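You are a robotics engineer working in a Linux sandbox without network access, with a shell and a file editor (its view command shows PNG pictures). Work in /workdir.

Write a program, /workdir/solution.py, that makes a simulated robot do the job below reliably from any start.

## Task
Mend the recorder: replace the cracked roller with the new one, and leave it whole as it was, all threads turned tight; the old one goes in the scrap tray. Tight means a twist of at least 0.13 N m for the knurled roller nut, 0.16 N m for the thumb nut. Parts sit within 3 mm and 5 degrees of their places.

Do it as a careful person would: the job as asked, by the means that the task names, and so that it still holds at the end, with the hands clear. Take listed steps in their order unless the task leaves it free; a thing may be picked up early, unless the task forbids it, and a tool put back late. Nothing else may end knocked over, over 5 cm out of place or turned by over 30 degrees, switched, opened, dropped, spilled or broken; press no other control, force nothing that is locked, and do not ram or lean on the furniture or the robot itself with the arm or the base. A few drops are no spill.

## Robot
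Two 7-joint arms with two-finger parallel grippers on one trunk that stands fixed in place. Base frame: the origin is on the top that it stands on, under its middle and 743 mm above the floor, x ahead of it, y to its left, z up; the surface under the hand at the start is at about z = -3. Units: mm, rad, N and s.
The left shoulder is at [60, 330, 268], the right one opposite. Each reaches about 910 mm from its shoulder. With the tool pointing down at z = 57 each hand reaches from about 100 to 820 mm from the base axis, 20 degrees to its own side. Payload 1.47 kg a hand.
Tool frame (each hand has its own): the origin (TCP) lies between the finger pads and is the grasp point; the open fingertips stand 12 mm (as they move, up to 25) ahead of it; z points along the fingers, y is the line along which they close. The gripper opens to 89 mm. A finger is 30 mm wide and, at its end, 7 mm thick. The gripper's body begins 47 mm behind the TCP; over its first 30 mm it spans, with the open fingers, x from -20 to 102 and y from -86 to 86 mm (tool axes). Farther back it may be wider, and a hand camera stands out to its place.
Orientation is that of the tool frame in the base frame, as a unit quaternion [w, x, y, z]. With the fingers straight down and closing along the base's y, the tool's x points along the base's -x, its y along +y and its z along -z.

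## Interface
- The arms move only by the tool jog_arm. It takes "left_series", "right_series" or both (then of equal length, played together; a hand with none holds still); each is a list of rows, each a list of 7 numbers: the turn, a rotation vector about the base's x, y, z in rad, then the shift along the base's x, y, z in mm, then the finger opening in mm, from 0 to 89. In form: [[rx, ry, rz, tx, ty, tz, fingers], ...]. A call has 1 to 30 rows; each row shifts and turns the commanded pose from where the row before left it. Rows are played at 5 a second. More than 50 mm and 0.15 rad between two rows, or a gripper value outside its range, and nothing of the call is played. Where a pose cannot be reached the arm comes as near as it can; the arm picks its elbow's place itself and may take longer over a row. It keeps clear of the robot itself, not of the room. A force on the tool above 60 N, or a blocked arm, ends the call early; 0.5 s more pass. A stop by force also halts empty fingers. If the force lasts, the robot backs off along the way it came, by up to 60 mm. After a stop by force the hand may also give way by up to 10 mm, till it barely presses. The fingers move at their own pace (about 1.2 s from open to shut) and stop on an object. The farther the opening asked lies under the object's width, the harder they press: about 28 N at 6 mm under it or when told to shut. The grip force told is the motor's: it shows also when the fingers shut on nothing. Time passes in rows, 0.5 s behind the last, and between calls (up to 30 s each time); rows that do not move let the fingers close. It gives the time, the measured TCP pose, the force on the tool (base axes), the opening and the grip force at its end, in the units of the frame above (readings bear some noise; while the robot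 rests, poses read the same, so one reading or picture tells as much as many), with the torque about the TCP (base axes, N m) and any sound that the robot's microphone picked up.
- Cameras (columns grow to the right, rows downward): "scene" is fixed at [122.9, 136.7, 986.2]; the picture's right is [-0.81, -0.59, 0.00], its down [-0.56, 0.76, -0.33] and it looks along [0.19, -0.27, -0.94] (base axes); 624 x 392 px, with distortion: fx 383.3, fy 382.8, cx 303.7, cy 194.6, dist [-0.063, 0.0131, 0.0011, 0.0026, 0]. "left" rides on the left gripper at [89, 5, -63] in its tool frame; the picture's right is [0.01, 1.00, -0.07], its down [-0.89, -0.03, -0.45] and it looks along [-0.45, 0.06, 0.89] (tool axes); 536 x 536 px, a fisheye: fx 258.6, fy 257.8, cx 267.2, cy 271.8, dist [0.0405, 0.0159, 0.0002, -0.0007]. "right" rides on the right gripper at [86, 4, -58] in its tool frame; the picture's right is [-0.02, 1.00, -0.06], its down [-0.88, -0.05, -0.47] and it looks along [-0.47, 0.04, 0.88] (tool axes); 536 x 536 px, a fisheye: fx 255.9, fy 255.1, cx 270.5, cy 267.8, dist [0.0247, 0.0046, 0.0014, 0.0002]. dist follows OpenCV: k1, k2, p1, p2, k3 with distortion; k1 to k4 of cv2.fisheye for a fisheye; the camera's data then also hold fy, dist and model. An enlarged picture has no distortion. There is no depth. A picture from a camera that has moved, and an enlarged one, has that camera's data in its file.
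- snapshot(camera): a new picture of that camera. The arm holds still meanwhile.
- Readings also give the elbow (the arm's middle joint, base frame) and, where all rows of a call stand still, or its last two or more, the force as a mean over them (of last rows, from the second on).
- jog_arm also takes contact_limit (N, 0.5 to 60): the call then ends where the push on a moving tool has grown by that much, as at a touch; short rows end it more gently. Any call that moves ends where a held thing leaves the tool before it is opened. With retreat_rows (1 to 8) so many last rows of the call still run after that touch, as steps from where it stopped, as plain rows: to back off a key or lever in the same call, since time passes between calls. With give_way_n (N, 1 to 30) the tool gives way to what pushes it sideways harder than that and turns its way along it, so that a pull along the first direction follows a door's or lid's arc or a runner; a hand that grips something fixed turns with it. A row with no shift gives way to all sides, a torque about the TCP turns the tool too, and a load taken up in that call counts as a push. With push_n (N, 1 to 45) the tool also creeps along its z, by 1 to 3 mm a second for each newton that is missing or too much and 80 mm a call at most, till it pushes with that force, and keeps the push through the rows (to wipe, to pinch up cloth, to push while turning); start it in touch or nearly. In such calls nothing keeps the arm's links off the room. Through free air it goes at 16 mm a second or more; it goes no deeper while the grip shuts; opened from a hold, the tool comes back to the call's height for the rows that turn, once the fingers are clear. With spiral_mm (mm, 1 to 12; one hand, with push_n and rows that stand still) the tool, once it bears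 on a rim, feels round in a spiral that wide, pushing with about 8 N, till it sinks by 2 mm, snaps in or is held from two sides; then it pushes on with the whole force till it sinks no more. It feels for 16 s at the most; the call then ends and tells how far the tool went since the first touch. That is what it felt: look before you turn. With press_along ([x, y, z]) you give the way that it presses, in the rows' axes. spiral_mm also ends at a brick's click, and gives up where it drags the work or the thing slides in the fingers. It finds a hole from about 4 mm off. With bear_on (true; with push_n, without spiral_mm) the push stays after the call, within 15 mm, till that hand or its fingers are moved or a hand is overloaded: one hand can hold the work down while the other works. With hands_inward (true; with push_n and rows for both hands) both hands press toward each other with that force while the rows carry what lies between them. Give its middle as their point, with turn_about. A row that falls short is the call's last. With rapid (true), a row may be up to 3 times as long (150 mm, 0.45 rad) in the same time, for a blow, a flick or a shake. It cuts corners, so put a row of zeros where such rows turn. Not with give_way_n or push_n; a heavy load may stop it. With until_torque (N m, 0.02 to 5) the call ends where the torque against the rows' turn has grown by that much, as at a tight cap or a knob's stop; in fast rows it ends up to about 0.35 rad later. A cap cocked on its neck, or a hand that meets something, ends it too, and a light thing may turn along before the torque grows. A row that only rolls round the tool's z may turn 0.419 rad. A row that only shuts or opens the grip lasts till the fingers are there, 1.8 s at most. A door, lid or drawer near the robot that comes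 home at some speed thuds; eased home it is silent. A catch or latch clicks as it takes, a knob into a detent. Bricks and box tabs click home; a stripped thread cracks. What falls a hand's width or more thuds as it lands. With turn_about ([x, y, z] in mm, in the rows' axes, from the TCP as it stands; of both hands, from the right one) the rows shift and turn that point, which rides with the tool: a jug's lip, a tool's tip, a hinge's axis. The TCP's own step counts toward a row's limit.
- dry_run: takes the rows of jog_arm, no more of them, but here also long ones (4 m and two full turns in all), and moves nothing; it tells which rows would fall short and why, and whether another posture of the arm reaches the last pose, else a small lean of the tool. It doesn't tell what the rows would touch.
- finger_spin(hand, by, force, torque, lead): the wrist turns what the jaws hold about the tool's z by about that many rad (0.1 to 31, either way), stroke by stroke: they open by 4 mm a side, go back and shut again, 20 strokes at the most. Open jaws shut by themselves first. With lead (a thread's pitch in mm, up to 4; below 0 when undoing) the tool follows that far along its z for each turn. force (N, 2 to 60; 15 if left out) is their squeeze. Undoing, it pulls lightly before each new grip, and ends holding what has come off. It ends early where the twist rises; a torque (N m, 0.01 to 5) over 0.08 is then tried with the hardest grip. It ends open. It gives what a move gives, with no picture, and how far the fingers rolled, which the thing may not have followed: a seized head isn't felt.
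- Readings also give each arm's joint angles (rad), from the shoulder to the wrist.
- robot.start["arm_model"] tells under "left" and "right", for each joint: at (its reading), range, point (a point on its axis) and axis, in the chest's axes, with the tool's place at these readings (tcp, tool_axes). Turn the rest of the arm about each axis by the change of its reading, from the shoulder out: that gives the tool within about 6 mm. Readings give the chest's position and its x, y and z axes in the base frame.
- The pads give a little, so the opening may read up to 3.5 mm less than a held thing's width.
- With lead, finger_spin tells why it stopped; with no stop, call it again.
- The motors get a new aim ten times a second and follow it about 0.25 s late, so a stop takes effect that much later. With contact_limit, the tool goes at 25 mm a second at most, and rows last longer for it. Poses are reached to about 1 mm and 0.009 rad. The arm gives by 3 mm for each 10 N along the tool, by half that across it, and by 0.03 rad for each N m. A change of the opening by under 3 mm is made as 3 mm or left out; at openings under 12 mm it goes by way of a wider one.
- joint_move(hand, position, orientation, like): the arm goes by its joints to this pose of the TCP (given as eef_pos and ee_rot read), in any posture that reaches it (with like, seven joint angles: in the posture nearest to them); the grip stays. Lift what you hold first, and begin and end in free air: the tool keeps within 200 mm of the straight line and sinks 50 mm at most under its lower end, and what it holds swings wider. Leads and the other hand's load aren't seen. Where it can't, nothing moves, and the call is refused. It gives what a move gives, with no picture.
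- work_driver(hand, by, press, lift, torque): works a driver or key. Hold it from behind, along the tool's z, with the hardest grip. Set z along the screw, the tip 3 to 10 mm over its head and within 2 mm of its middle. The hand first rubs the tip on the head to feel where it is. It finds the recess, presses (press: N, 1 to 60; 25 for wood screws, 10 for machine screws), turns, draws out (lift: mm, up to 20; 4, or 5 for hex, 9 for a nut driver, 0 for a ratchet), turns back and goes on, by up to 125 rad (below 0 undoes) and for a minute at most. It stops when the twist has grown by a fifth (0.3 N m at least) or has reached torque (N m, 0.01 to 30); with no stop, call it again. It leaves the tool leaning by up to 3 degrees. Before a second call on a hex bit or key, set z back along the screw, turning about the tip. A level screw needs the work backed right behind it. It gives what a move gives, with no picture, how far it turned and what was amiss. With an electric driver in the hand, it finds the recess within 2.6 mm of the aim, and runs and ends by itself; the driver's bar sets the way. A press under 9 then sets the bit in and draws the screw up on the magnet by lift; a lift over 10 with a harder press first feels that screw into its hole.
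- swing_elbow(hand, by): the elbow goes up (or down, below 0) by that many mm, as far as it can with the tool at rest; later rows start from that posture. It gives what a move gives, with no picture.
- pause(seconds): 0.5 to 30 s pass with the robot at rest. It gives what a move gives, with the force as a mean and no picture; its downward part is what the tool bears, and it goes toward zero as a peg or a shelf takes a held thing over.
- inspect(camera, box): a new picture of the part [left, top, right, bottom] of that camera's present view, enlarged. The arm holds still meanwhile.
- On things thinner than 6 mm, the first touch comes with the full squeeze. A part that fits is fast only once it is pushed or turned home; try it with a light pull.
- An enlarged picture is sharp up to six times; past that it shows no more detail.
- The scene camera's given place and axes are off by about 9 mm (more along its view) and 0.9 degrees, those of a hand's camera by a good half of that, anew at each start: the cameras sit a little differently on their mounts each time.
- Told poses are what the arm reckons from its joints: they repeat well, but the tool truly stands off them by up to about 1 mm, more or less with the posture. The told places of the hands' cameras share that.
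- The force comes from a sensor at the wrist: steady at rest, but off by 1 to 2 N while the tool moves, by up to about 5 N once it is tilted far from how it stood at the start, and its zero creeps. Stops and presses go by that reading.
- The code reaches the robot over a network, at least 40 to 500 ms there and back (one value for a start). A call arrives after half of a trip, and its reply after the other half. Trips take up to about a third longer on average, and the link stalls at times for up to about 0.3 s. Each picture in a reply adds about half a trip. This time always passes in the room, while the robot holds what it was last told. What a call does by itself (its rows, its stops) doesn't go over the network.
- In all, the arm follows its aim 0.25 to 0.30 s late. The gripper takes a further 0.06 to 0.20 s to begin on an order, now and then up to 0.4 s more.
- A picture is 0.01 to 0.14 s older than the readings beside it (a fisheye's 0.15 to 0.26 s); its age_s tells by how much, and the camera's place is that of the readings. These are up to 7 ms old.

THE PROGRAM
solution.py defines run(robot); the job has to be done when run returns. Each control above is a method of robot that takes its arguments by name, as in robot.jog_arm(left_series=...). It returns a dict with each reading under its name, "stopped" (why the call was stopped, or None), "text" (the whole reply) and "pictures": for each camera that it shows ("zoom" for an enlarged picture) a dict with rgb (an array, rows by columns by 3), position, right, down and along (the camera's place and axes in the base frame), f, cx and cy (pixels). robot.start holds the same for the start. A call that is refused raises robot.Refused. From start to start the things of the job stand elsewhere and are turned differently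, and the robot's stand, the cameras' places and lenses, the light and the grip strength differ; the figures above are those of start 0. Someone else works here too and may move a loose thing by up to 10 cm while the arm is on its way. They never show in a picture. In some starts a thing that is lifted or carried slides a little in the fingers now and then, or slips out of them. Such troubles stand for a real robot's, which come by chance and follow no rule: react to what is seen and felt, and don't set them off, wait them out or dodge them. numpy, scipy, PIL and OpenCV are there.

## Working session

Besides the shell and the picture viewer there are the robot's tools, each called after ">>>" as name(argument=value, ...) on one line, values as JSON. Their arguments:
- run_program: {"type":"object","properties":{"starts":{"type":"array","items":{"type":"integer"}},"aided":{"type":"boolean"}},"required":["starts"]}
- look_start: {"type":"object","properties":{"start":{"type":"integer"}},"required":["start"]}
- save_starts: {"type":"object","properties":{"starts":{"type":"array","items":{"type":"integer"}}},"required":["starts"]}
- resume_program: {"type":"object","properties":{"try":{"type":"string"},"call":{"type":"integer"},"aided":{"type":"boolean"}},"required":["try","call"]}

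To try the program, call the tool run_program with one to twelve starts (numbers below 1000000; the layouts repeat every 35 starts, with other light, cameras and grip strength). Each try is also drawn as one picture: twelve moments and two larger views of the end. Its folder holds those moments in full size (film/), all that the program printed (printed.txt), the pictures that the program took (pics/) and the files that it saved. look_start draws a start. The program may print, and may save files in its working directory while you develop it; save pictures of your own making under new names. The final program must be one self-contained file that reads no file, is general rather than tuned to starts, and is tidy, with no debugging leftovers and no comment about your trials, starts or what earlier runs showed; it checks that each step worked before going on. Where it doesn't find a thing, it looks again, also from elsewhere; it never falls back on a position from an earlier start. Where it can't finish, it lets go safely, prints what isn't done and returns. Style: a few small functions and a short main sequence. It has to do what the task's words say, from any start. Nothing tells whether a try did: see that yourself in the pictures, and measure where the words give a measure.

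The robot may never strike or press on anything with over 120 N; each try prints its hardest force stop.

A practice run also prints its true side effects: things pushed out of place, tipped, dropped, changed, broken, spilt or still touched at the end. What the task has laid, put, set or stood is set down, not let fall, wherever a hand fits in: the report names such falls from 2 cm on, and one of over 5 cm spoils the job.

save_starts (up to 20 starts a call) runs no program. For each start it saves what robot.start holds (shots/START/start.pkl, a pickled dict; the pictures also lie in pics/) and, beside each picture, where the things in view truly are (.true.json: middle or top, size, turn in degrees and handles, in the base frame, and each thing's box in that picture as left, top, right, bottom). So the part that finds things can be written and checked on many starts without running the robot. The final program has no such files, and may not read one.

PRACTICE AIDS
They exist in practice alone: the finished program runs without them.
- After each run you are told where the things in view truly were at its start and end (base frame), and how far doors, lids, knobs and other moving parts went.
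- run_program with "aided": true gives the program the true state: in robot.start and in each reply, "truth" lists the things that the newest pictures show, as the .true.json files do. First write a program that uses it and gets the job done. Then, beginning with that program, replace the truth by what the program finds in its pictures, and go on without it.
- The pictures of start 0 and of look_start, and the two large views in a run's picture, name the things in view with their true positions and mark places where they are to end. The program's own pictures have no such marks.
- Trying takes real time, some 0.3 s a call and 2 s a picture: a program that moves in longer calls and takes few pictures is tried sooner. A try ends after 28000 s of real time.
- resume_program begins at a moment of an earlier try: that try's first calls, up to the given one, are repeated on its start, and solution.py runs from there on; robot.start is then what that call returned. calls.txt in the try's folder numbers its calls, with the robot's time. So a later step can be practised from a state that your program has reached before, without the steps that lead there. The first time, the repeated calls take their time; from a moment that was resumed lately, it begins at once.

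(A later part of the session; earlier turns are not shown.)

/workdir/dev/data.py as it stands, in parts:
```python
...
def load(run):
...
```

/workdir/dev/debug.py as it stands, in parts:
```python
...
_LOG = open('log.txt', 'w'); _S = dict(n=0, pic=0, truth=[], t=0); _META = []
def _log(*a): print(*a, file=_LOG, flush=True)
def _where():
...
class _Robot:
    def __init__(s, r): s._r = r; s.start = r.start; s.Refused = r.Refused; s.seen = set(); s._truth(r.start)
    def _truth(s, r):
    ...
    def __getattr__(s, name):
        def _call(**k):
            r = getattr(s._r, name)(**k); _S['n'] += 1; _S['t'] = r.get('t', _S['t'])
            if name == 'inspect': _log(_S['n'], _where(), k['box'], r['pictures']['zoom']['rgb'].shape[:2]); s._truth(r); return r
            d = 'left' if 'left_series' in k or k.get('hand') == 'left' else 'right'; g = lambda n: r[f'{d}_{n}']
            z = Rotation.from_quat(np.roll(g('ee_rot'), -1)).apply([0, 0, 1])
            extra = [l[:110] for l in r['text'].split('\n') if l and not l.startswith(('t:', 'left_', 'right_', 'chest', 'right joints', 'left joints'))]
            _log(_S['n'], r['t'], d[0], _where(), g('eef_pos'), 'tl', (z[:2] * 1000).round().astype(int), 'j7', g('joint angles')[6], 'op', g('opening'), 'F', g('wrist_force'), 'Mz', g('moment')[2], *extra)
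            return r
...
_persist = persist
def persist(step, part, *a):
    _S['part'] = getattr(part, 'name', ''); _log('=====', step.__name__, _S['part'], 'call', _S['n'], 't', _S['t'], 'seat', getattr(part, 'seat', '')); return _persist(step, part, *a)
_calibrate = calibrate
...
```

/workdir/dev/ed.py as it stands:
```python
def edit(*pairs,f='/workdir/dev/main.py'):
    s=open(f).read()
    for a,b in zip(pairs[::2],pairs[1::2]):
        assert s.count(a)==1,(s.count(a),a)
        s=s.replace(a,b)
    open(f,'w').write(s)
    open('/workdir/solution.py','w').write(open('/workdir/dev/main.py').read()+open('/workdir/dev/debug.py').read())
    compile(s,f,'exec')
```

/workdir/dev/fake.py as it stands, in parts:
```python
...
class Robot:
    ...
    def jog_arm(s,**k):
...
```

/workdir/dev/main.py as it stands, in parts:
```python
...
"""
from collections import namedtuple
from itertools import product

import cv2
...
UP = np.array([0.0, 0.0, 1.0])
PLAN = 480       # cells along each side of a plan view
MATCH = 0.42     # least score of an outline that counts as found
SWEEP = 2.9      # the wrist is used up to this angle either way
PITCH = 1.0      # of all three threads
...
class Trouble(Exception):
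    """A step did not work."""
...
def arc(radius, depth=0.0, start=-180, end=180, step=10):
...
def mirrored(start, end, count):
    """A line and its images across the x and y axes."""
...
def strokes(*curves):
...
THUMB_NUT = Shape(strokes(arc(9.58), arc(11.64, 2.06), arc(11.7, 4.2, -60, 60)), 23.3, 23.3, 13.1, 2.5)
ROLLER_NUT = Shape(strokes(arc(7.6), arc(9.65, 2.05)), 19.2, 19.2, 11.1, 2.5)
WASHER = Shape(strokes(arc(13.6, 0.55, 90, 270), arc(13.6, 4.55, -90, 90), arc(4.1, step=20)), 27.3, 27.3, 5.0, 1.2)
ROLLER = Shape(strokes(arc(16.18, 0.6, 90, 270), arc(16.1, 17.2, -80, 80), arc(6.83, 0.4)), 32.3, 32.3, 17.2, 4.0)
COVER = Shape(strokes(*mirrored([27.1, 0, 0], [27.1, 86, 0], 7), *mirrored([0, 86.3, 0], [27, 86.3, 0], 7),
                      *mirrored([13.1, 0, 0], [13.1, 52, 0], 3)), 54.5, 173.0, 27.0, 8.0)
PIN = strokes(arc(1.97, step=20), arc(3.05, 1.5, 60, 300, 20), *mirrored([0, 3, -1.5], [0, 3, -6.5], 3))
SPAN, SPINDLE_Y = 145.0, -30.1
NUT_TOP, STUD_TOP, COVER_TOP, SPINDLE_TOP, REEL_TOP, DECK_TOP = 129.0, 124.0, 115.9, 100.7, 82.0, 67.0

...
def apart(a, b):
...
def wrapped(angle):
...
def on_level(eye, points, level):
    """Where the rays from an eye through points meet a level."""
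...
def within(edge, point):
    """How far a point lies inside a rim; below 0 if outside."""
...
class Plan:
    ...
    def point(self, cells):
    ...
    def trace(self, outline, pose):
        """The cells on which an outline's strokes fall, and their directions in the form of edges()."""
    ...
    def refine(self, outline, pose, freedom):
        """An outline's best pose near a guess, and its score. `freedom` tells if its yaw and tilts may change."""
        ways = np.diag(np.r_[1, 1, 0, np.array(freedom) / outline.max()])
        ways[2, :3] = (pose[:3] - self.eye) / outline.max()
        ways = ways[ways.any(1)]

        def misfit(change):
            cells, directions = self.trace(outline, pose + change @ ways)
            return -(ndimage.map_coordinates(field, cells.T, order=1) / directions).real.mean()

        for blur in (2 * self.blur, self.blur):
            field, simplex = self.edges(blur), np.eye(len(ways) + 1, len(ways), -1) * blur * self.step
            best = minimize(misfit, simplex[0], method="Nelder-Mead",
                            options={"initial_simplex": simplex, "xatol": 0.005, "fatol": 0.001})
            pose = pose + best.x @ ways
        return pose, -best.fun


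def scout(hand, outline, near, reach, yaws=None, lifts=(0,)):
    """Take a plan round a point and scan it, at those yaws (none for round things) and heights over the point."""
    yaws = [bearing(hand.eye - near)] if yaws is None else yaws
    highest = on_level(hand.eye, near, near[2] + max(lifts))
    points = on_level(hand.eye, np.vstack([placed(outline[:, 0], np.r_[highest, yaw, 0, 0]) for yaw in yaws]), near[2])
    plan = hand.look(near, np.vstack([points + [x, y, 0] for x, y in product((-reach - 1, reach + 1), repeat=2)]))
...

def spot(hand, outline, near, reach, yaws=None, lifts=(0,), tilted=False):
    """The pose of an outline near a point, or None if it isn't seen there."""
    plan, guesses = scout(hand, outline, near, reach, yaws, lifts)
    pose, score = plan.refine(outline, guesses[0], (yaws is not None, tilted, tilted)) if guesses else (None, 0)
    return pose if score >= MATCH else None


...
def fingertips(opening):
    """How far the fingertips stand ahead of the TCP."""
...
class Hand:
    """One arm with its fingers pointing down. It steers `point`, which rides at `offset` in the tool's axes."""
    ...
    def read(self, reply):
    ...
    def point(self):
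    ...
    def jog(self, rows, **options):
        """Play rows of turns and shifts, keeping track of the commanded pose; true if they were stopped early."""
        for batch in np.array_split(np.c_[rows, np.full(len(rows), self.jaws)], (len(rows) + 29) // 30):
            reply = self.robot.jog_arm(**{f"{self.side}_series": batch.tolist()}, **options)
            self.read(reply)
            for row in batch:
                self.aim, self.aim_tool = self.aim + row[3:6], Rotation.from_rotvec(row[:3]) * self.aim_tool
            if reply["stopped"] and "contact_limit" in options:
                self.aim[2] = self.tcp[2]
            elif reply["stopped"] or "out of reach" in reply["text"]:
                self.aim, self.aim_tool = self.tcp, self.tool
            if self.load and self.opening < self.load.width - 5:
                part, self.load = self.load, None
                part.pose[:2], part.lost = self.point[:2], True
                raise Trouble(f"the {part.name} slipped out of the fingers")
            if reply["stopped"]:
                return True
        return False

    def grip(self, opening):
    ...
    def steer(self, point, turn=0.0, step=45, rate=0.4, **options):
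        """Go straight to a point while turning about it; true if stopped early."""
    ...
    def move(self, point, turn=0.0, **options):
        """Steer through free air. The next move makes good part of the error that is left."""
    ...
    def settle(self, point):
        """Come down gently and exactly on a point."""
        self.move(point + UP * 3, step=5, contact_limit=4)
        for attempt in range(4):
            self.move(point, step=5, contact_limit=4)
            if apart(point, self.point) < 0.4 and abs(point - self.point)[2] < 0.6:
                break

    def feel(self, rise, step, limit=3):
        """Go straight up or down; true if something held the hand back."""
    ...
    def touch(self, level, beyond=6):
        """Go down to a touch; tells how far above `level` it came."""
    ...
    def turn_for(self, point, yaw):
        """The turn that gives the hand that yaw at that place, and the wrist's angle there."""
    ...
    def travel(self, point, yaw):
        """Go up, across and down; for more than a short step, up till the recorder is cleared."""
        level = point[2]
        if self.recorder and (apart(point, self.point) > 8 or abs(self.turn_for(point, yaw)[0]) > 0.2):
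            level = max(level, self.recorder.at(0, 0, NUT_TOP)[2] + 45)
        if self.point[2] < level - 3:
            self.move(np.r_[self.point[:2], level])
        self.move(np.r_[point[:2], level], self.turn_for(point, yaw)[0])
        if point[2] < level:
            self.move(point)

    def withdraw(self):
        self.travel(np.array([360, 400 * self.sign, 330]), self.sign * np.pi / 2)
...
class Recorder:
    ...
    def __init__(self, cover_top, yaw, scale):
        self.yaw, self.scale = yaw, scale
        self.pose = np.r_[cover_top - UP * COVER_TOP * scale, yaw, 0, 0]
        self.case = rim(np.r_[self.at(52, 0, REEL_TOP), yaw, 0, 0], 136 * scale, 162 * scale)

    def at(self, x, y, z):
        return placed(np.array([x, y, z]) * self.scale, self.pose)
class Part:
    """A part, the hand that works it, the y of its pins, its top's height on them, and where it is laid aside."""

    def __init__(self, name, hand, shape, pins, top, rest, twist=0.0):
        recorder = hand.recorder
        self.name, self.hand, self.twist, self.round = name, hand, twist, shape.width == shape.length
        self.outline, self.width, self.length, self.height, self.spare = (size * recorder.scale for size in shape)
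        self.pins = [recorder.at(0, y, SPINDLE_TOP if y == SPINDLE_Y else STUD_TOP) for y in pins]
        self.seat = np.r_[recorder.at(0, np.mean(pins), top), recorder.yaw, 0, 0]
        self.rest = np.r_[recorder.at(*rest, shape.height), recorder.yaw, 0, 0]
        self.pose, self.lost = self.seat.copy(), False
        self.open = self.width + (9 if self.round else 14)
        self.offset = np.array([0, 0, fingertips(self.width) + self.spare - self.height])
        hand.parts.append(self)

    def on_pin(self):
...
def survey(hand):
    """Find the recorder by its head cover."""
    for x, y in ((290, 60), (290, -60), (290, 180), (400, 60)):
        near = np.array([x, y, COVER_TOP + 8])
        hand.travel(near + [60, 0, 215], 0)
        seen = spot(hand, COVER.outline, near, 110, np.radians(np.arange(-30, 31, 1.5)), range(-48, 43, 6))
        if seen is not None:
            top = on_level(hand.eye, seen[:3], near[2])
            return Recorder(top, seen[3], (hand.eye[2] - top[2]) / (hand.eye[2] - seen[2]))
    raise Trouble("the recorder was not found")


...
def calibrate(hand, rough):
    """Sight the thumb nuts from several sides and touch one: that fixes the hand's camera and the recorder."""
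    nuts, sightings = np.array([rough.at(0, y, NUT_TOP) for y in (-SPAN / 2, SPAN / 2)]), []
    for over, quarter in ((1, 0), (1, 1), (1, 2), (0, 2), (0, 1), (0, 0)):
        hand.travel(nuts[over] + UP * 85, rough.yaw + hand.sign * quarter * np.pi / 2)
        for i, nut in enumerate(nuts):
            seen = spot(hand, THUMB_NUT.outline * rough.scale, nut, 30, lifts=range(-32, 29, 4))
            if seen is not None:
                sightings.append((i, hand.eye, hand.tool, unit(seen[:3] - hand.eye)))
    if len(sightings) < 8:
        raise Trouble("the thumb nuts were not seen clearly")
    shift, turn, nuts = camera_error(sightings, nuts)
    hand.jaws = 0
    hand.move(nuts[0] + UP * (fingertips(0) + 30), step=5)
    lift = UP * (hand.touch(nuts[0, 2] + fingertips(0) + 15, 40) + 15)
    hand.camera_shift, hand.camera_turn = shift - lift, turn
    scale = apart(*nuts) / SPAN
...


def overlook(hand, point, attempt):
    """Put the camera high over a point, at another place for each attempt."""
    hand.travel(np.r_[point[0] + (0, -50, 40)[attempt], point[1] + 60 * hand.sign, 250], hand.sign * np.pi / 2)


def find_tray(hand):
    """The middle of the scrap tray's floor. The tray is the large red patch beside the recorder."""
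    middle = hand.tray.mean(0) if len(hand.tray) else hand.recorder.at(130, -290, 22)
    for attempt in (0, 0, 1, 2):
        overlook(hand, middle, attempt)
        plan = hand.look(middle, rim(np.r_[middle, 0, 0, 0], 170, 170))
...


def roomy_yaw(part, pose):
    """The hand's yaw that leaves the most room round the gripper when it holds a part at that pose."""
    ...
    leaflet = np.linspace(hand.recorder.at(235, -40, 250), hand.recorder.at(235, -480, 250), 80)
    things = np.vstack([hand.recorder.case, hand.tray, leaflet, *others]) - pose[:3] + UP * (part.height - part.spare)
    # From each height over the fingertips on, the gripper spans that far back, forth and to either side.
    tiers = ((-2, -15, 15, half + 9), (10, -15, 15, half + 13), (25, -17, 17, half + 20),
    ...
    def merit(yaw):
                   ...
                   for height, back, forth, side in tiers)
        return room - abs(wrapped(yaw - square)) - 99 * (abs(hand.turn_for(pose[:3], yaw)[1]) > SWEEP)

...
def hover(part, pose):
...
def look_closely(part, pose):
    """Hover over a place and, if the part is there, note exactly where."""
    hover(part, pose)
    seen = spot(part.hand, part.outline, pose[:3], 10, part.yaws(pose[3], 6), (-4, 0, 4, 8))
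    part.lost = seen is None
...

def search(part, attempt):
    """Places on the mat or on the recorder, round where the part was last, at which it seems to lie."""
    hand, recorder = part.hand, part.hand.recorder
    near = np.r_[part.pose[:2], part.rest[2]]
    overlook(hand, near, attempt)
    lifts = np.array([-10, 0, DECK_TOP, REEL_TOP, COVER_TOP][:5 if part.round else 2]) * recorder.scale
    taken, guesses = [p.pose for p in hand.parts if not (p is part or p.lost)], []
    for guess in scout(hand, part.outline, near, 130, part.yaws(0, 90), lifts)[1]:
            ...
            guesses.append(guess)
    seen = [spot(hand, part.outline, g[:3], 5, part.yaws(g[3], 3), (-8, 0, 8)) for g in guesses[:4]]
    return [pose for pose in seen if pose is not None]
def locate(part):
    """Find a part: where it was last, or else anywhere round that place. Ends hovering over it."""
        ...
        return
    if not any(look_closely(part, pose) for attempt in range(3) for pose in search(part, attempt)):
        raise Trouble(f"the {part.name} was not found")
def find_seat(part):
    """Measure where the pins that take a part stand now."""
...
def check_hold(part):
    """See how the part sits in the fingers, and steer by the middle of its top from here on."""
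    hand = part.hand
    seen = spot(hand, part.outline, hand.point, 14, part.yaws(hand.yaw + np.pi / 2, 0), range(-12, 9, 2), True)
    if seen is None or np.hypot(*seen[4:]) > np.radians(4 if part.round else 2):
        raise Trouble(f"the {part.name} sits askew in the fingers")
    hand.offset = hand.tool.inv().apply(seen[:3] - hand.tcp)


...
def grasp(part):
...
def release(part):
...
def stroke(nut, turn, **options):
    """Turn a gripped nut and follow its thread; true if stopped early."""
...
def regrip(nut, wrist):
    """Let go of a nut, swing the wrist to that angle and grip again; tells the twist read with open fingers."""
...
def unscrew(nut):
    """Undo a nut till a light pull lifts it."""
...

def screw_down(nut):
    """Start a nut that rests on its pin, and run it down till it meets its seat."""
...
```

View /workdir/dev/m.png

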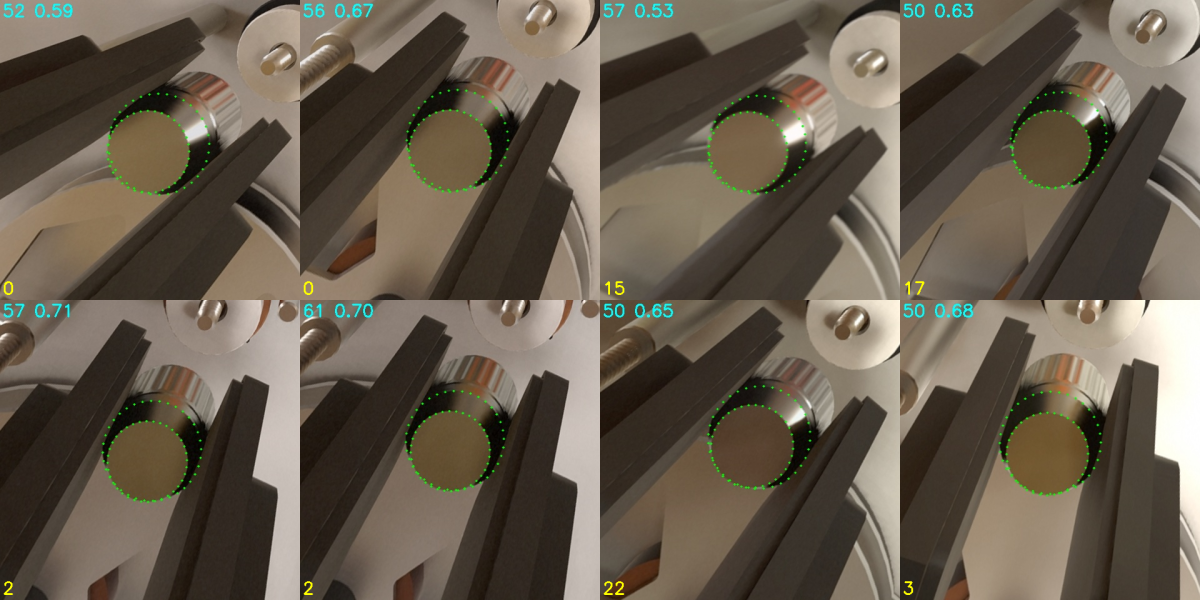

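```bash
cd /workdir; for r in runs/018* runs/017_start8; do echo -n "$r: "; awk '/screw_down>stroke.*torque grew/{match($0,/Mz [-0-9.]+/); printf "\n   stop %s r%s |", substr($0,RSTART+3,RLENGTH-3), substr($0,index($0,"in row")+7,2)} /tighten>(regrip>grasp|stroke)/{match($0,/Mz [-0-9.]+/); printf " %s", substr($0,RSTART+3,RLENGTH-3)}' $r/log.txt; echo; done; grep -h -m1 "torque grew" runs/018_start0/log.txt | cut -c100-400; grep -h "torque grew" runs/018_start0/calls.txt | head -2 | cut -c1-400; grep -hi "sound\|thud\|crack[s ]\|click" runs/018*/log.txt | head
```

```text
runs/018_start0: 
   stop -0.04 r9  | 0.0 0.18
   stop -0.07 r14 | -0.07 0.11 0.11 0.13 0.17 0.16 0.24
   stop -0.11 r3  | -0.01 0.15 0.18 0.11 0.11 0.08 0.13 0.22
runs/018_start15: 
   stop -0.1 r10 | 0.03 0.09 0.09 0.13 0.1 0.1 0.27
   stop -0.08 r20 | -0.04 0.11 0.12 0.14 0.16 0.24
   stop -0.11 r13 | -0.06 0.16 0.22 0.3
runs/018_start17: 
   stop -0.03 r25 | 0.0 0.09 0.1 0.11 0.11 0.12 0.19 0.17 0.18 0.14 0.14 0.11 0.12 0.17 0.22
   stop -0.09 r25 | 0.05 0.19 0.23 0.28
   stop -0.09 r17 | -0.03 0.22 0.26 0.25 0.2 0.17 0.13 0.13 0.09 0.18 0.24 0.26 0.26 0.28
runs/018_start2: 
   stop -0.01 r7  | 0.01 0.07 0.1 0.08 0.09 0.1 0.11 0.11 0.24
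   stop -0.16 r6  | 0.03 0.18 0.12 0.16 0.2 0.27
   stop -0.12 r28 | 0.01 0.17 0.17 0.23 0.25
runs/018_start22: 
   stop -0.08 r28 | -0.05 0.08 0.11 0.06 0.11 0.09 0.24
   stop -0.02 r16 | 0.02 0.1 0.13 0.17 0.23
   stop -0.04 r7  | 0.05 0.09 0.13 0.23
runs/018_start3: 
   stop -0.02 r21 | 0.04 0.09 0.04 0.13 0.1 0.1 0.12 0.15 0.17 0.17 0.24
   stop -0.13 r11 | 0.02 0.16 0.25
   stop -0.06 r3  | 0.04 0.14 0.18 0.23 0.29
runs/018_start32: 
   stop -0.06 r11 | 0.0 0.04 0.07 0.07 0.06 0.06 0.15 0.16 0.18 0.23
   stop -0.14 r25 | -0.02 0.26
   stop -0.02 r16 | -0.02 0.17 0.14 0.28
runs/018_start8: 
   stop -0.08 r15 | 0.0 0.1 0.11 0.14 0.09 0.09 0.19
   stop -0.09 r22 | 0.02 0.2 0.17 0.18 0.15 0.19 0.26
   stop 0.02 r14 | 0.01 0.0 0.01 0.01 0.01 0.01 -0.01 0.01 0.02 0.01 0.0 0.01 0.01 -0.01 0.01 0.02 0.0 0.0 0.0 0.0 0.0 0.01 0.01 0.01 0.01
   stop -0.03 r12 | 0.07 0.21 0.32
runs/017_start8: 
   stop -0.02 r11 | -0.01 0.07 0.07 0.09 0.1 0.11 0.1 0.21
   stop -0.04 r24 | 0.0 0.08 0.15 0.18 0.25
   stop -0.04 r11 | 0.02 0.14 0.16 0.27
, 0.3] Mz -0.04 stopped in row 9 (left hand): the torque grew by the amount asked; the commanded pose is now the measured one
```

```bash
cd /workdir/dev && cp main.py main_v2.py && cat > e1.py <<'E'
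from ed import edit
edit(
'from collections import namedtuple\n','from collections import namedtuple\nfrom contextlib import suppress\n',
'PIN = strokes(arc(1.97, step=20), arc(3.05, 1.5, 60, 300, 20), *mirrored([0, 3, -1.5], [0, 3, -6.5], 3))',
'PIN = strokes(arc(2.0, step=20), arc(3.1, 1.5, 60, 300, 20), *mirrored([0, 3.08, -1.5], [0, 3.08, -6.5], 3))',
'129.0, 124.0, 115.9, 100.7, 82.0, 67.0','129.0, 123.8, 115.9, 99.4, 82.0, 67.0',
'''def spot(hand, outline, near, reach, yaws=None, lifts=(0,), tilted=False):
    """The pose of an outline near a point, or None if it isn't seen there."""
    plan, guesses = scout(hand, outline, near, reach, yaws, lifts)
    pose, score = plan.refine(outline, guesses[0], (yaws is not None, tilted, tilted)) if guesses else (None, 0)
    return pose if score >= MATCH else None
''','''def spot(hand, outline, near, reach, yaws=None, lifts=(0,), tilted=False, brown=None):
    """The pose of an outline near a point, or None if it isn't seen there or isn't of the colour asked."""
    plan, guesses = scout(hand, outline, near, reach, yaws, lifts)
    pose, score = plan.refine(outline, guesses[0], (yaws is not None, tilted, tilted)) if guesses else (None, 0)
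    return pose if score >= MATCH and (brown is None or brown == plan.is_brown(pose)) else None
''',
'''        return pose, -best.fun
''','''        return pose, -best.fun

    def is_brown(self, pose):
        """Whether the roller at that pose has the brown tyre of perished rubber; a new one is black."""
        cells = np.clip(self.trace(TYRE, pose)[0].astype(int), 0, PLAN - 1)
        red, _, blue = np.median(self.rgb[tuple(cells.T)], axis=0)
        return red > 1.75 * blue + 10
''',
'SPAN, SPINDLE_Y =','TYRE = strokes(arc(11.5))\nSPAN, SPINDLE_Y =',
'''elif reply["stopped"] or "out of reach" in reply["text"]:''','''elif reply["stopped"] or "push_n" in options or "out of reach" in reply["text"]:''',
'''        for attempt in range(4):
            self.move(point, step=5, contact_limit=4)
            if apart(point, self.point) < 0.4 and abs(point - self.point)[2] < 0.6:''','''        for attempt in range(8):
            self.move(point, step=5, contact_limit=4)
            if max(apart(point, self.point), abs(point - self.point)[2]) < 0.4 + 0.05 * attempt:''',
'NUT_TOP)[2] + 45)','NUT_TOP)[2] + 42 - self.offset[2])',
'self.move(np.r_[point[:2], level], self.turn_for(point, yaw)[0])','self.move(np.r_[point[:2], level], self.turn_for(point, yaw)[0], step=25 if self.load else 45)',
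'top, rest, twist=0.0):','top, rest, twist=0.0, brown=None):',
'        self.name, self.hand, self.twist, self.round = name, hand, twist, shape.width == shape.length\n',
'        self.name, self.hand, self.twist, self.brown = name, hand, twist, brown\n        self.round = shape.width == shape.length\n',
'self.pose, self.lost = self.seat.copy(), False','self.pose, self.lost, self.done, self.blocked_yaws = self.seat.copy(), False, False, []',
'''def overlook(hand, point, attempt):
    """Put the camera high over a point, at another place for each attempt."""
    hand.travel(np.r_[point[0] + (0, -50, 40)[attempt], point[1] + 60 * hand.sign, 250], hand.sign * np.pi / 2)
''','''def overlook(hand, point):
    """Put the camera high over a point."""
    hand.travel(np.r_[point[0], point[1] + 60 * hand.sign, 250], hand.sign * np.pi / 2)
''',
'''    for attempt in (0, 0, 1, 2):
        overlook(hand, middle, attempt)''','''    for aside in (0, 0, -50, 40):
        overlook(hand, middle + [aside, 0, 0])''',
'''        return room - abs(wrapped(yaw - square)) - 99 *''','''        room -= sum(20 * np.cos(yaw - blocked) ** 8 for blocked in part.blocked_yaws)
        return room - abs(wrapped(yaw - square)) - 999 *''',
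'part.yaws(pose[3], 6), (-4, 0, 4, 8))','part.yaws(pose[3], 6), (-4, 0, 4, 8), brown=part.brown)',
'''def search(part, attempt):
    """Places on the mat or on the recorder, round where the part was last, at which it seems to lie."""
    hand, recorder = part.hand, part.hand.recorder
    near = np.r_[part.pose[:2], part.rest[2]]
    overlook(hand, near, attempt)
    lifts = np.array([-10, 0, DECK_TOP, REEL_TOP, COVER_TOP][:5 if part.round else 2]) * recorder.scale
''','''def search(part, place):
    """Poses round a place, on the mat or on the recorder, at which the part seems to lie."""
    hand, recorder = part.hand, part.hand.recorder
    near = np.r_[place[:2], part.rest[2]]
    overlook(hand, near)
    lifts = np.array([-10, 0, DECK_TOP, REEL_TOP, COVER_TOP if part.round else 92]) * recorder.scale
''',
'''part.yaws(g[3], 3), (-8, 0, 8)) for g in guesses[:4]]''','''part.yaws(g[3], 3), (-8, 0, 8), brown=part.brown) for g in guesses[:4]]''',
'''    if not any(look_closely(part, pose) for attempt in range(3) for pose in search(part, attempt)):''',
'''    grid = [part.hand.recorder.at(x, y, 0) for x in (-30, 130) for y in range(-330, 331, 165)]
    places = [part.pose, *sorted(grid, key=lambda place: apart(place, part.pose))[:6]]
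    if not any(look_closely(part, pose) for place in places for pose in search(part, place)):''',
'''            if seen is not None:
                pin[:] =''','''            if seen is not None and abs(seen[2] - pin[2]) < 4:
                pin[:] =''',
'''    """See how the part sits in the fingers, and steer by the middle of its top from here on."""
    hand = part.hand
    seen = spot(hand, part.outline, hand.point, 14, part.yaws(hand.yaw + np.pi / 2, 0), range(-12, 9, 2), True)
    if seen is None or np.hypot(*seen[4:]) > np.radians(4 if part.round else 2):
        raise Trouble(f"the {part.name} sits askew in the fingers")
    hand.offset = hand.tool.inv().apply(seen[:3] - hand.tcp)
''','''    """See how the part sits in the fingers, to steer by the middle of its top; tells how far it had slid."""
    hand, before, yaws = part.hand, part.hand.point, part.yaws(part.hand.yaw + np.pi / 2, 0)
    upright, free = (spot(hand, part.outline, before, 14, yaws, range(-12, 9, 2), tilted) for tilted in (False, True))
    if upright is None or free is None or np.hypot(*free[4:]) > np.radians(4 if part.round else 2):
        raise Trouble(f"the {part.name} sits askew in the fingers")
    level = before[2] if abs(upright[2] - before[2]) < 1.5 else upright[2]
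    hand.offset = hand.tool.inv().apply(on_level(hand.eye, upright[:3], level) - hand.tcp)
    return np.linalg.norm(hand.point - before)
''',
)
s=open('main.py').read()
a=s.index('def screw_down(nut):')
s=s[:a]+'''def start_thread(nut, entry):
    """Set a held nut on its pin, give it a turn under a light push, and try with a light pull that it holds."""
    hand = nut.hand
    if not -6 < hand.touch(entry[2], 8) < 1.5:
        raise Trouble(f"the {nut.name} missed its pin")
    nut.pose = np.r_[entry[:2], hand.point[2], nut.seat[3:]]
    hand.offset = hand.offset - UP * 1.5
    hand.steer(nut.pose[:3])
    stroke(nut, -SWEEP - hand.wrist)
    if not hand.feel(6, 1.2):
        raise Trouble(f"the {nut.name}'s thread did not take")


def tighten(nut):
    """Turn a nut on in small steps till it bears well over the twist asked; tells the most that it bore."""
    idle, most = regrip(nut, SWEEP), 0
    for count in range(24):
        stroke(nut, -0.05)
        most = max(most, nut.hand.twist - idle)
        if most >= 1.45 * nut.twist:
            break
    return most


def screw_down(nut):
    """Run a started nut down to its seat and turn it tight."""
    for count in range(16):
        nut.pose[2] = max(nut.pose[2], nut.seat[2] + PITCH / 2)
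        regrip(nut, SWEEP)
        rate = 0.4 if nut.pose[2] > nut.seat[2] + 3 else 0.2
        if stroke(nut, -SWEEP - nut.hand.wrist, rate=rate, until_torque=0.06):
            twist = tighten(nut)
            if twist > 1.15 * nut.twist:
                print(f"The {nut.name} is tight at {twist:.2f} N m.")
                return
    release(nut)
    raise Trouble(f"the {nut.name} does not get tight")


def slide_home(part):
    """Lower a held part over its pins, feeling for them if it lands on their tips."""
    hand = part.hand
    hand.feel(part.seat[2] - 4 - hand.point[2], 2, 4)
    for options in ({"push_n": 3}, {"push_n": 6, "spiral_mm": 4}):
        if hand.point[2] > part.seat[2] + 3:
            hand.jog(np.zeros((10, 6)), **options)
    if hand.point[2] > part.seat[2] + 3.5:
        raise Trouble(f"the {part.name} does not go home")


def straddle(part):
    """Bring the open fingers down beside a loose part, taking the height from a touch of what it lies on."""
    hand = part.hand
    hand.move(part.pose[:3] + UP * (part.height + 8), step=5, contact_limit=4)
    error = hand.touch(part.pose[2] - part.spare + fingertips(part.open) - fingertips(part.width))
    if error > 3.5:
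        part.blocked_yaws.append(hand.yaw)
        raise Trouble(f"the fingers cannot get down beside the {part.name}")
    hand.move(part.pose[:3] + UP * (error if error > -4 else 0))


def pick_up(part):
    """Take a part from wherever it is, and lift it clear of its pins or of what it lies on."""
    hand = part.hand
    if not hand.load:
        locate(part)
        hand.settle(part.pose[:3]) if part.on_pin() else straddle(part)
        unscrew(part) if part.twist and part.on_pin() else grasp(part)
        hand.load, part.blocked_yaws = part, []
    rise = part.pins[0][2] + part.height - hand.point[2] if apart(hand.point, part.seat) < 10 else 0
    if hand.feel(max(rise, 0) + 5, 3, 8):
        release(part)
        raise Trouble(f"the {part.name} sticks")


def set_down(part, pose):
    """Lower the held part till it stands, let go, and see that it stays."""
    hover(part, pose)
    if part.hand.touch(pose[2], 15) > 4 + part.height / 2:
        pose[1] += 40 * part.hand.sign
        raise Trouble(f"something lies where the {part.name} should go")
    part.pose = pose.copy()
    release(part)
    locate(part)


def take_off(part):
    pick_up(part)
    set_down(part, part.rest)


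def scrap(roller):
    hand = roller.hand
    floor = find_tray(hand)
    pick_up(roller)
    set_down(roller, np.r_[floor + UP * roller.height, roller.seat[3:]])
    find_tray(hand)
    if within(hand.tray, roller.pose) < roller.width / 3:
        raise Trouble(f"the {roller.name} is not in the tray")
    roller.done = True


def put_on(part):
    hand = part.hand
    if hand.load or part.on_pin():
        take_off(part)
    find_seat(part)
    pick_up(part)
    entry = np.r_[part.seat[:2], part.pins[0][2] + part.height]
    hand.travel(entry + UP * 15, roomy_yaw(part, part.seat))
    if part.twist:
        hand.move(entry + UP * 15, SWEEP - hand.wrist)
    check_hold(part)
    for attempt in range(3):
        hand.settle(entry + UP * 3)
        if check_hold(part) < 0.8:
            break
    if part.twist:
        start_thread(part, entry)
        screw_down(part)
    else:
        slide_home(part)
    release(part)
    part.pose = part.seat.copy()
    if not look_closely(part, part.seat) or np.linalg.norm((part.pose - part.seat)[:3]) > 2.4:
        raise Trouble(f"the {part.name} does not sit right")
    part.done = True


# ---------------------------------------------------------------- the job

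def persist(robot, step, *subjects):
    """Do a step, starting it afresh a few times if it goes wrong."""
    for attempt in range(7):
        try:
            return step(*subjects)
        except (Trouble, robot.Refused) as trouble:
            print(f"Trying again: {trouble}.")
    step(*subjects)


def get_bearings(left, right):
    right.withdraw()
    calibrate(left, survey(left))
    calibrate(right, left.recorder)


def mend(robot, left, right):
    persist(robot, get_bearings, left, right)
    kept = [Part("right thumb nut", left, THUMB_NUT, [-SPAN / 2], NUT_TOP, (160, 215), twist=0.16),
            Part("left thumb nut", left, THUMB_NUT, [SPAN / 2], NUT_TOP, (160, 255), twist=0.16),
            Part("head cover", left, COVER, [-SPAN / 2, SPAN / 2], COVER_TOP, (85, 277)),
            Part("roller nut", left, ROLLER_NUT, [SPINDLE_Y], 104.7, (160, 295), twist=0.13),
            Part("washer", left, WASHER, [SPINDLE_Y], 93.7, (160, 335))]
    old = Part("cracked roller", right, ROLLER, [SPINDLE_Y], 88.9, (-20, -230), brown=True)
    new = Part("new roller", right, ROLLER, [SPINDLE_Y], 88.9, (-20, -230), brown=False)
    new.pose[:3], new.lost = right.recorder.at(80, -240, 0), True
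    for part in kept:
        persist(robot, take_off, part)
    left.withdraw()
    persist(robot, scrap, old)
    persist(robot, put_on, new)
    right.withdraw()
    for part in reversed(kept):
        persist(robot, put_on, part)


def let_go(hand):
    """Lay down what the hand still holds, open it and draw it clear."""
    with suppress(Trouble, hand.robot.Refused):
        if hand.load:
            hover(hand.load, hand.load.rest)
    with suppress(Trouble, hand.robot.Refused):
        if hand.load:
            hand.load = None
            hand.feel(-hand.tcp[2], 3)
        hand.grip(min(hand.opening + 9, 89))
        hand.withdraw()


def run(robot):
    hands = Hand(robot, "left"), Hand(robot, "right")
    try:
        mend(robot, *hands)
        print("The recorder is mended.")
    except (Trouble, robot.Refused) as trouble:
        left_over = ", ".join(part.name for hand in hands for part in hand.parts if not part.done)
        print(f"The recorder is not mended: {trouble}. Not done: {left_over or 'the whole job'}.")
    for hand in hands:
        let_go(hand)
'''
open('main.py','w').write(s)
E
python3 e1.py; cat fake.py
```

```text
"""Kinematic stand-in that checks the code paths and the rows' limits (no pictures)."""
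import sys,pickle,numpy as np;sys.path.insert(0,'/workdir/dev')
import main
from scipy.spatial.transform import Rotation as R
class Robot:
    class Refused(Exception):pass
    def __init__(s):
        s.start=pickle.load(open('/workdir/shots/0/start.pkl','rb'));s.r=dict(s.start);s.n=0;s.w=20
    def jog_arm(s,**k):
        d='left' if 'left_series' in k else 'right';rows=np.array(k[d+'_series']);r=s.r=dict(s.r);s.n+=1
        assert 1<=len(rows)<=30
        for row in rows:
            a,b=np.linalg.norm(row[:3]),np.linalg.norm(row[3:6]);assert (a<=.15 and b<=50) or (a<=.419 and b<=2.2),row
            r[d+'_eef_pos']=np.array(r[d+'_eef_pos'])+row[3:6];r[d+'_ee_rot']=np.roll((R.from_rotvec(row[:3])*R.from_quat(np.roll(r[d+'_ee_rot'],-1))).as_quat(),1)
            j=list(r[d+'_joint angles']);j[6]+=row[2]*(1 if d=='left' else -1);r[d+'_joint angles']=j
        f=sys._getframe(1);names=[];part=None
        while f: names.append(f.f_code.co_name);part=part or f.f_locals.get('part');f=f.f_back
        r[d+'_opening']=rows[-1,6] or (part.width if part else 0);r['stopped']=None;r['text']=''
        r[d+'_moment']=[0,0,.3 if 'tighten' in names and 'stroke' in names else 0]
        if 'touch' in names and k.get('contact_limit')==3: r[d+'_eef_pos'][2]+={'calibrate':25,'set_down':15}.get(names[names.index('touch')+1],6);r['stopped']='x'
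        if 'screw_down' in names and ('feel' in names or 'until_torque' in k): r['stopped']='x'
        return r
    def inspect(s,camera,box):
        r=s.r;t=R.from_quat(np.roll(r[camera+'_ee_rot'],-1));assert 0<=min(box) and max(box)<=536
        return dict(pictures=dict(zoom=dict(rgb=np.random.randint(0,255,(536,536,3),np.uint8),f=500,cx=268,cy=268,position=r[camera+'_eef_pos']+t.apply([89,0,-60]),right=t.apply([0,1,0]),down=t.apply([-.89,0,-.45]),along=t.apply([-.45,0,.89]))))
sp=main.spot
def spot(hand,outline,near,reach,yaws=None,lifts=(0,),tilted=False):
    pl,g=main.scout(hand,outline,near,reach,None if yaws is None else yaws[:2],lifts[:2]);p=np.r_[near,0 if yaws is None else np.mean(yaws),0,0]
    pl.refine(outline,p,(yaws is not None,tilted,tilted));return p
main.spot=spot
se=main.search
main.search=lambda part,a:(se(part,a),[part.pose])[1]
def ft(hand):
    m=hand.recorder.at(160,-300,22);main.overlook(hand,m,0);hand.tray=main.rim(np.r_[m,0,0,0],50,35);return m-[0,0,18]
main.find_tray=ft
r=Robot();main.run(r);print(r.n)
```

```bash
cd /workdir/dev && cat > e2.py <<'E'
from ed import edit
edit(
'''    hand.move(part.pose[:3] + UP * (part.height + 8), step=5, contact_limit=4)
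''','''    hand.move(np.r_[part.pose[:2], hand.point[2]])
''',
'''        part.blocked_yaws.append(hand.yaw)
        raise Trouble(f"the fingers cannot''','''        raise Trouble(f"the fingers cannot''',
'''        locate(part)
        hand.settle(part.pose[:3]) if part.on_pin() else straddle(part)
        unscrew(part) if part.twist and part.on_pin() else grasp(part)
''','''        try:
            locate(part)
            hand.settle(part.pose[:3]) if part.on_pin() else straddle(part)
            unscrew(part) if part.twist and part.on_pin() else grasp(part)
        except Trouble:
            part.blocked_yaws.append(hand.yaw)
            raise
''',
'''        release(part)
        raise Trouble(f"the {part.name} sticks")''','''        part.pose[:3] = hand.point
        release(part)
        raise Trouble(f"the {part.name} sticks")''',
'''            self.move(point)

''','''            self.move(point, contact_limit=6)

''',
'hand.camera_shift, hand.camera_turn = shift - lift, turn','hand.camera_shift, hand.camera_turn = hand.camera_shift + shift - lift, hand.camera_turn + turn',
'''    right.withdraw()
    calibrate(left''','''    left.jaws = right.jaws = 89
    right.withdraw()
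    calibrate(left''',
'''136 * scale, 162 * scale)
''','''136 * scale, 162 * scale)
        self.posts = np.vstack([arc(6) + self.at(0, y, STUD_TOP) for y in (-SPAN / 2, SPAN / 2)])
''',
'''    things = np.vstack([hand.recorder.case, hand.tray, leaflet, *others]) - pose[:3] + UP * (part.height - part.spare)
''','''    things = np.vstack([hand.recorder.case, hand.recorder.posts, hand.tray, leaflet, *others])
    things = things - pose[:3] + UP * (part.height - part.spare)
''',
)
edit('''def persist(step, part, *a):
    _S['part'] = getattr(part, 'name', ''); _log('=====', step.__name__, _S['part'], 'call', _S['n'], 't', _S['t'], 'seat', getattr(part, 'seat', '')); return _persist(step, part, *a)''',
'''def persist(robot, step, part, *a):
    _S['part'] = getattr(part, 'name', ''); _log('=====', step.__name__, _S['part'], 'call', _S['n'], 't', _S['t'], 'seat', getattr(part, 'seat', ''))
    _S['drop'] = _S['rng'].random() < _DROP * (0.3 if 'cover' in _S['part'] else 1); _S['loosen'] = _LOOSEN
    return _persist(robot, step, part, *a)
_tighten = tighten
def tighten(nut):
    most = _tighten(nut)
    if _S['loosen']:
        _S['loosen'] = False; idle = regrip(nut, 0); seq = []
        for i in range(20): stroke(nut, 0.04); seq.append(round(float(idle - nut.hand.twist), 2))
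        _log('LOOSEN', nut.name, most, seq); return 0
    return most''',
"            r = getattr(s._r, name)(**k); _S['n'] += 1;","""            hand = sys._getframe(1).f_locals.get('self'); dropped = False
            if name == 'jog_arm' and _S.get('drop') and hand.load and 'travel' in _where():
                key = f'{hand.side}_series'; rows = np.array(k[key])
                if np.linalg.norm(rows[:, 3:5].sum(0)) > 60:
                    _S['drop'] = False; dropped = True; rows = rows[:_S['rng'].integers(2, len(rows) + 1)]; rows[-2:, 6] = hand.opening + 8
                    r = s._r.jog_arm(**{key: rows.tolist()}); _log('DROP', hand.load.name, r[f'{hand.side}_eef_pos']); s._r.pause(seconds=2)
                    s._truth(s._r.snapshot(camera=hand.side)); _S['n'] += 3; k = {key: [[0] * 7]}
            r = getattr(s._r, name)(**k)
            if dropped: r['stopped'] = 'dropped'
            _S['n'] += 1;""",
"s.seen = set(); s._truth(r.start)","s.seen = set(); s._truth(r.start); _S['rng'] = np.random.default_rng(int(r.start['pictures']['scene']['rgb'].sum()) + _SEED)",
"def _log(*a)","_DROP, _LOOSEN, _SEED = 0.35, True, 0\ndef _log(*a)",
f='/workdir/dev/debug.py')
edit("lifts=(0,),tilted=False):","lifts=(0,),tilted=False,brown=None):","tilted,tilted));return p","tilted,tilted));pl.is_brown(p);return p","main.overlook(hand,m,0)","main.overlook(hand,m)",
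"{'calibrate':25,","{'start_thread':6,'calibrate':25,","if 'screw_down' in names and ('feel' in names or 'until_torque' in k)","if names[1:4].count('start_thread') and 'feel' in names or 'until_torque' in k",f='/workdir/dev/fake.py')
E
python3 e2.py && python3 fake.py
```

```text
The roller nut is tight at 0.30 N m.
The left thumb nut is tight at 0.30 N m.
The right thumb nut is tight at 0.30 N m.
The recorder is mended.
326
```

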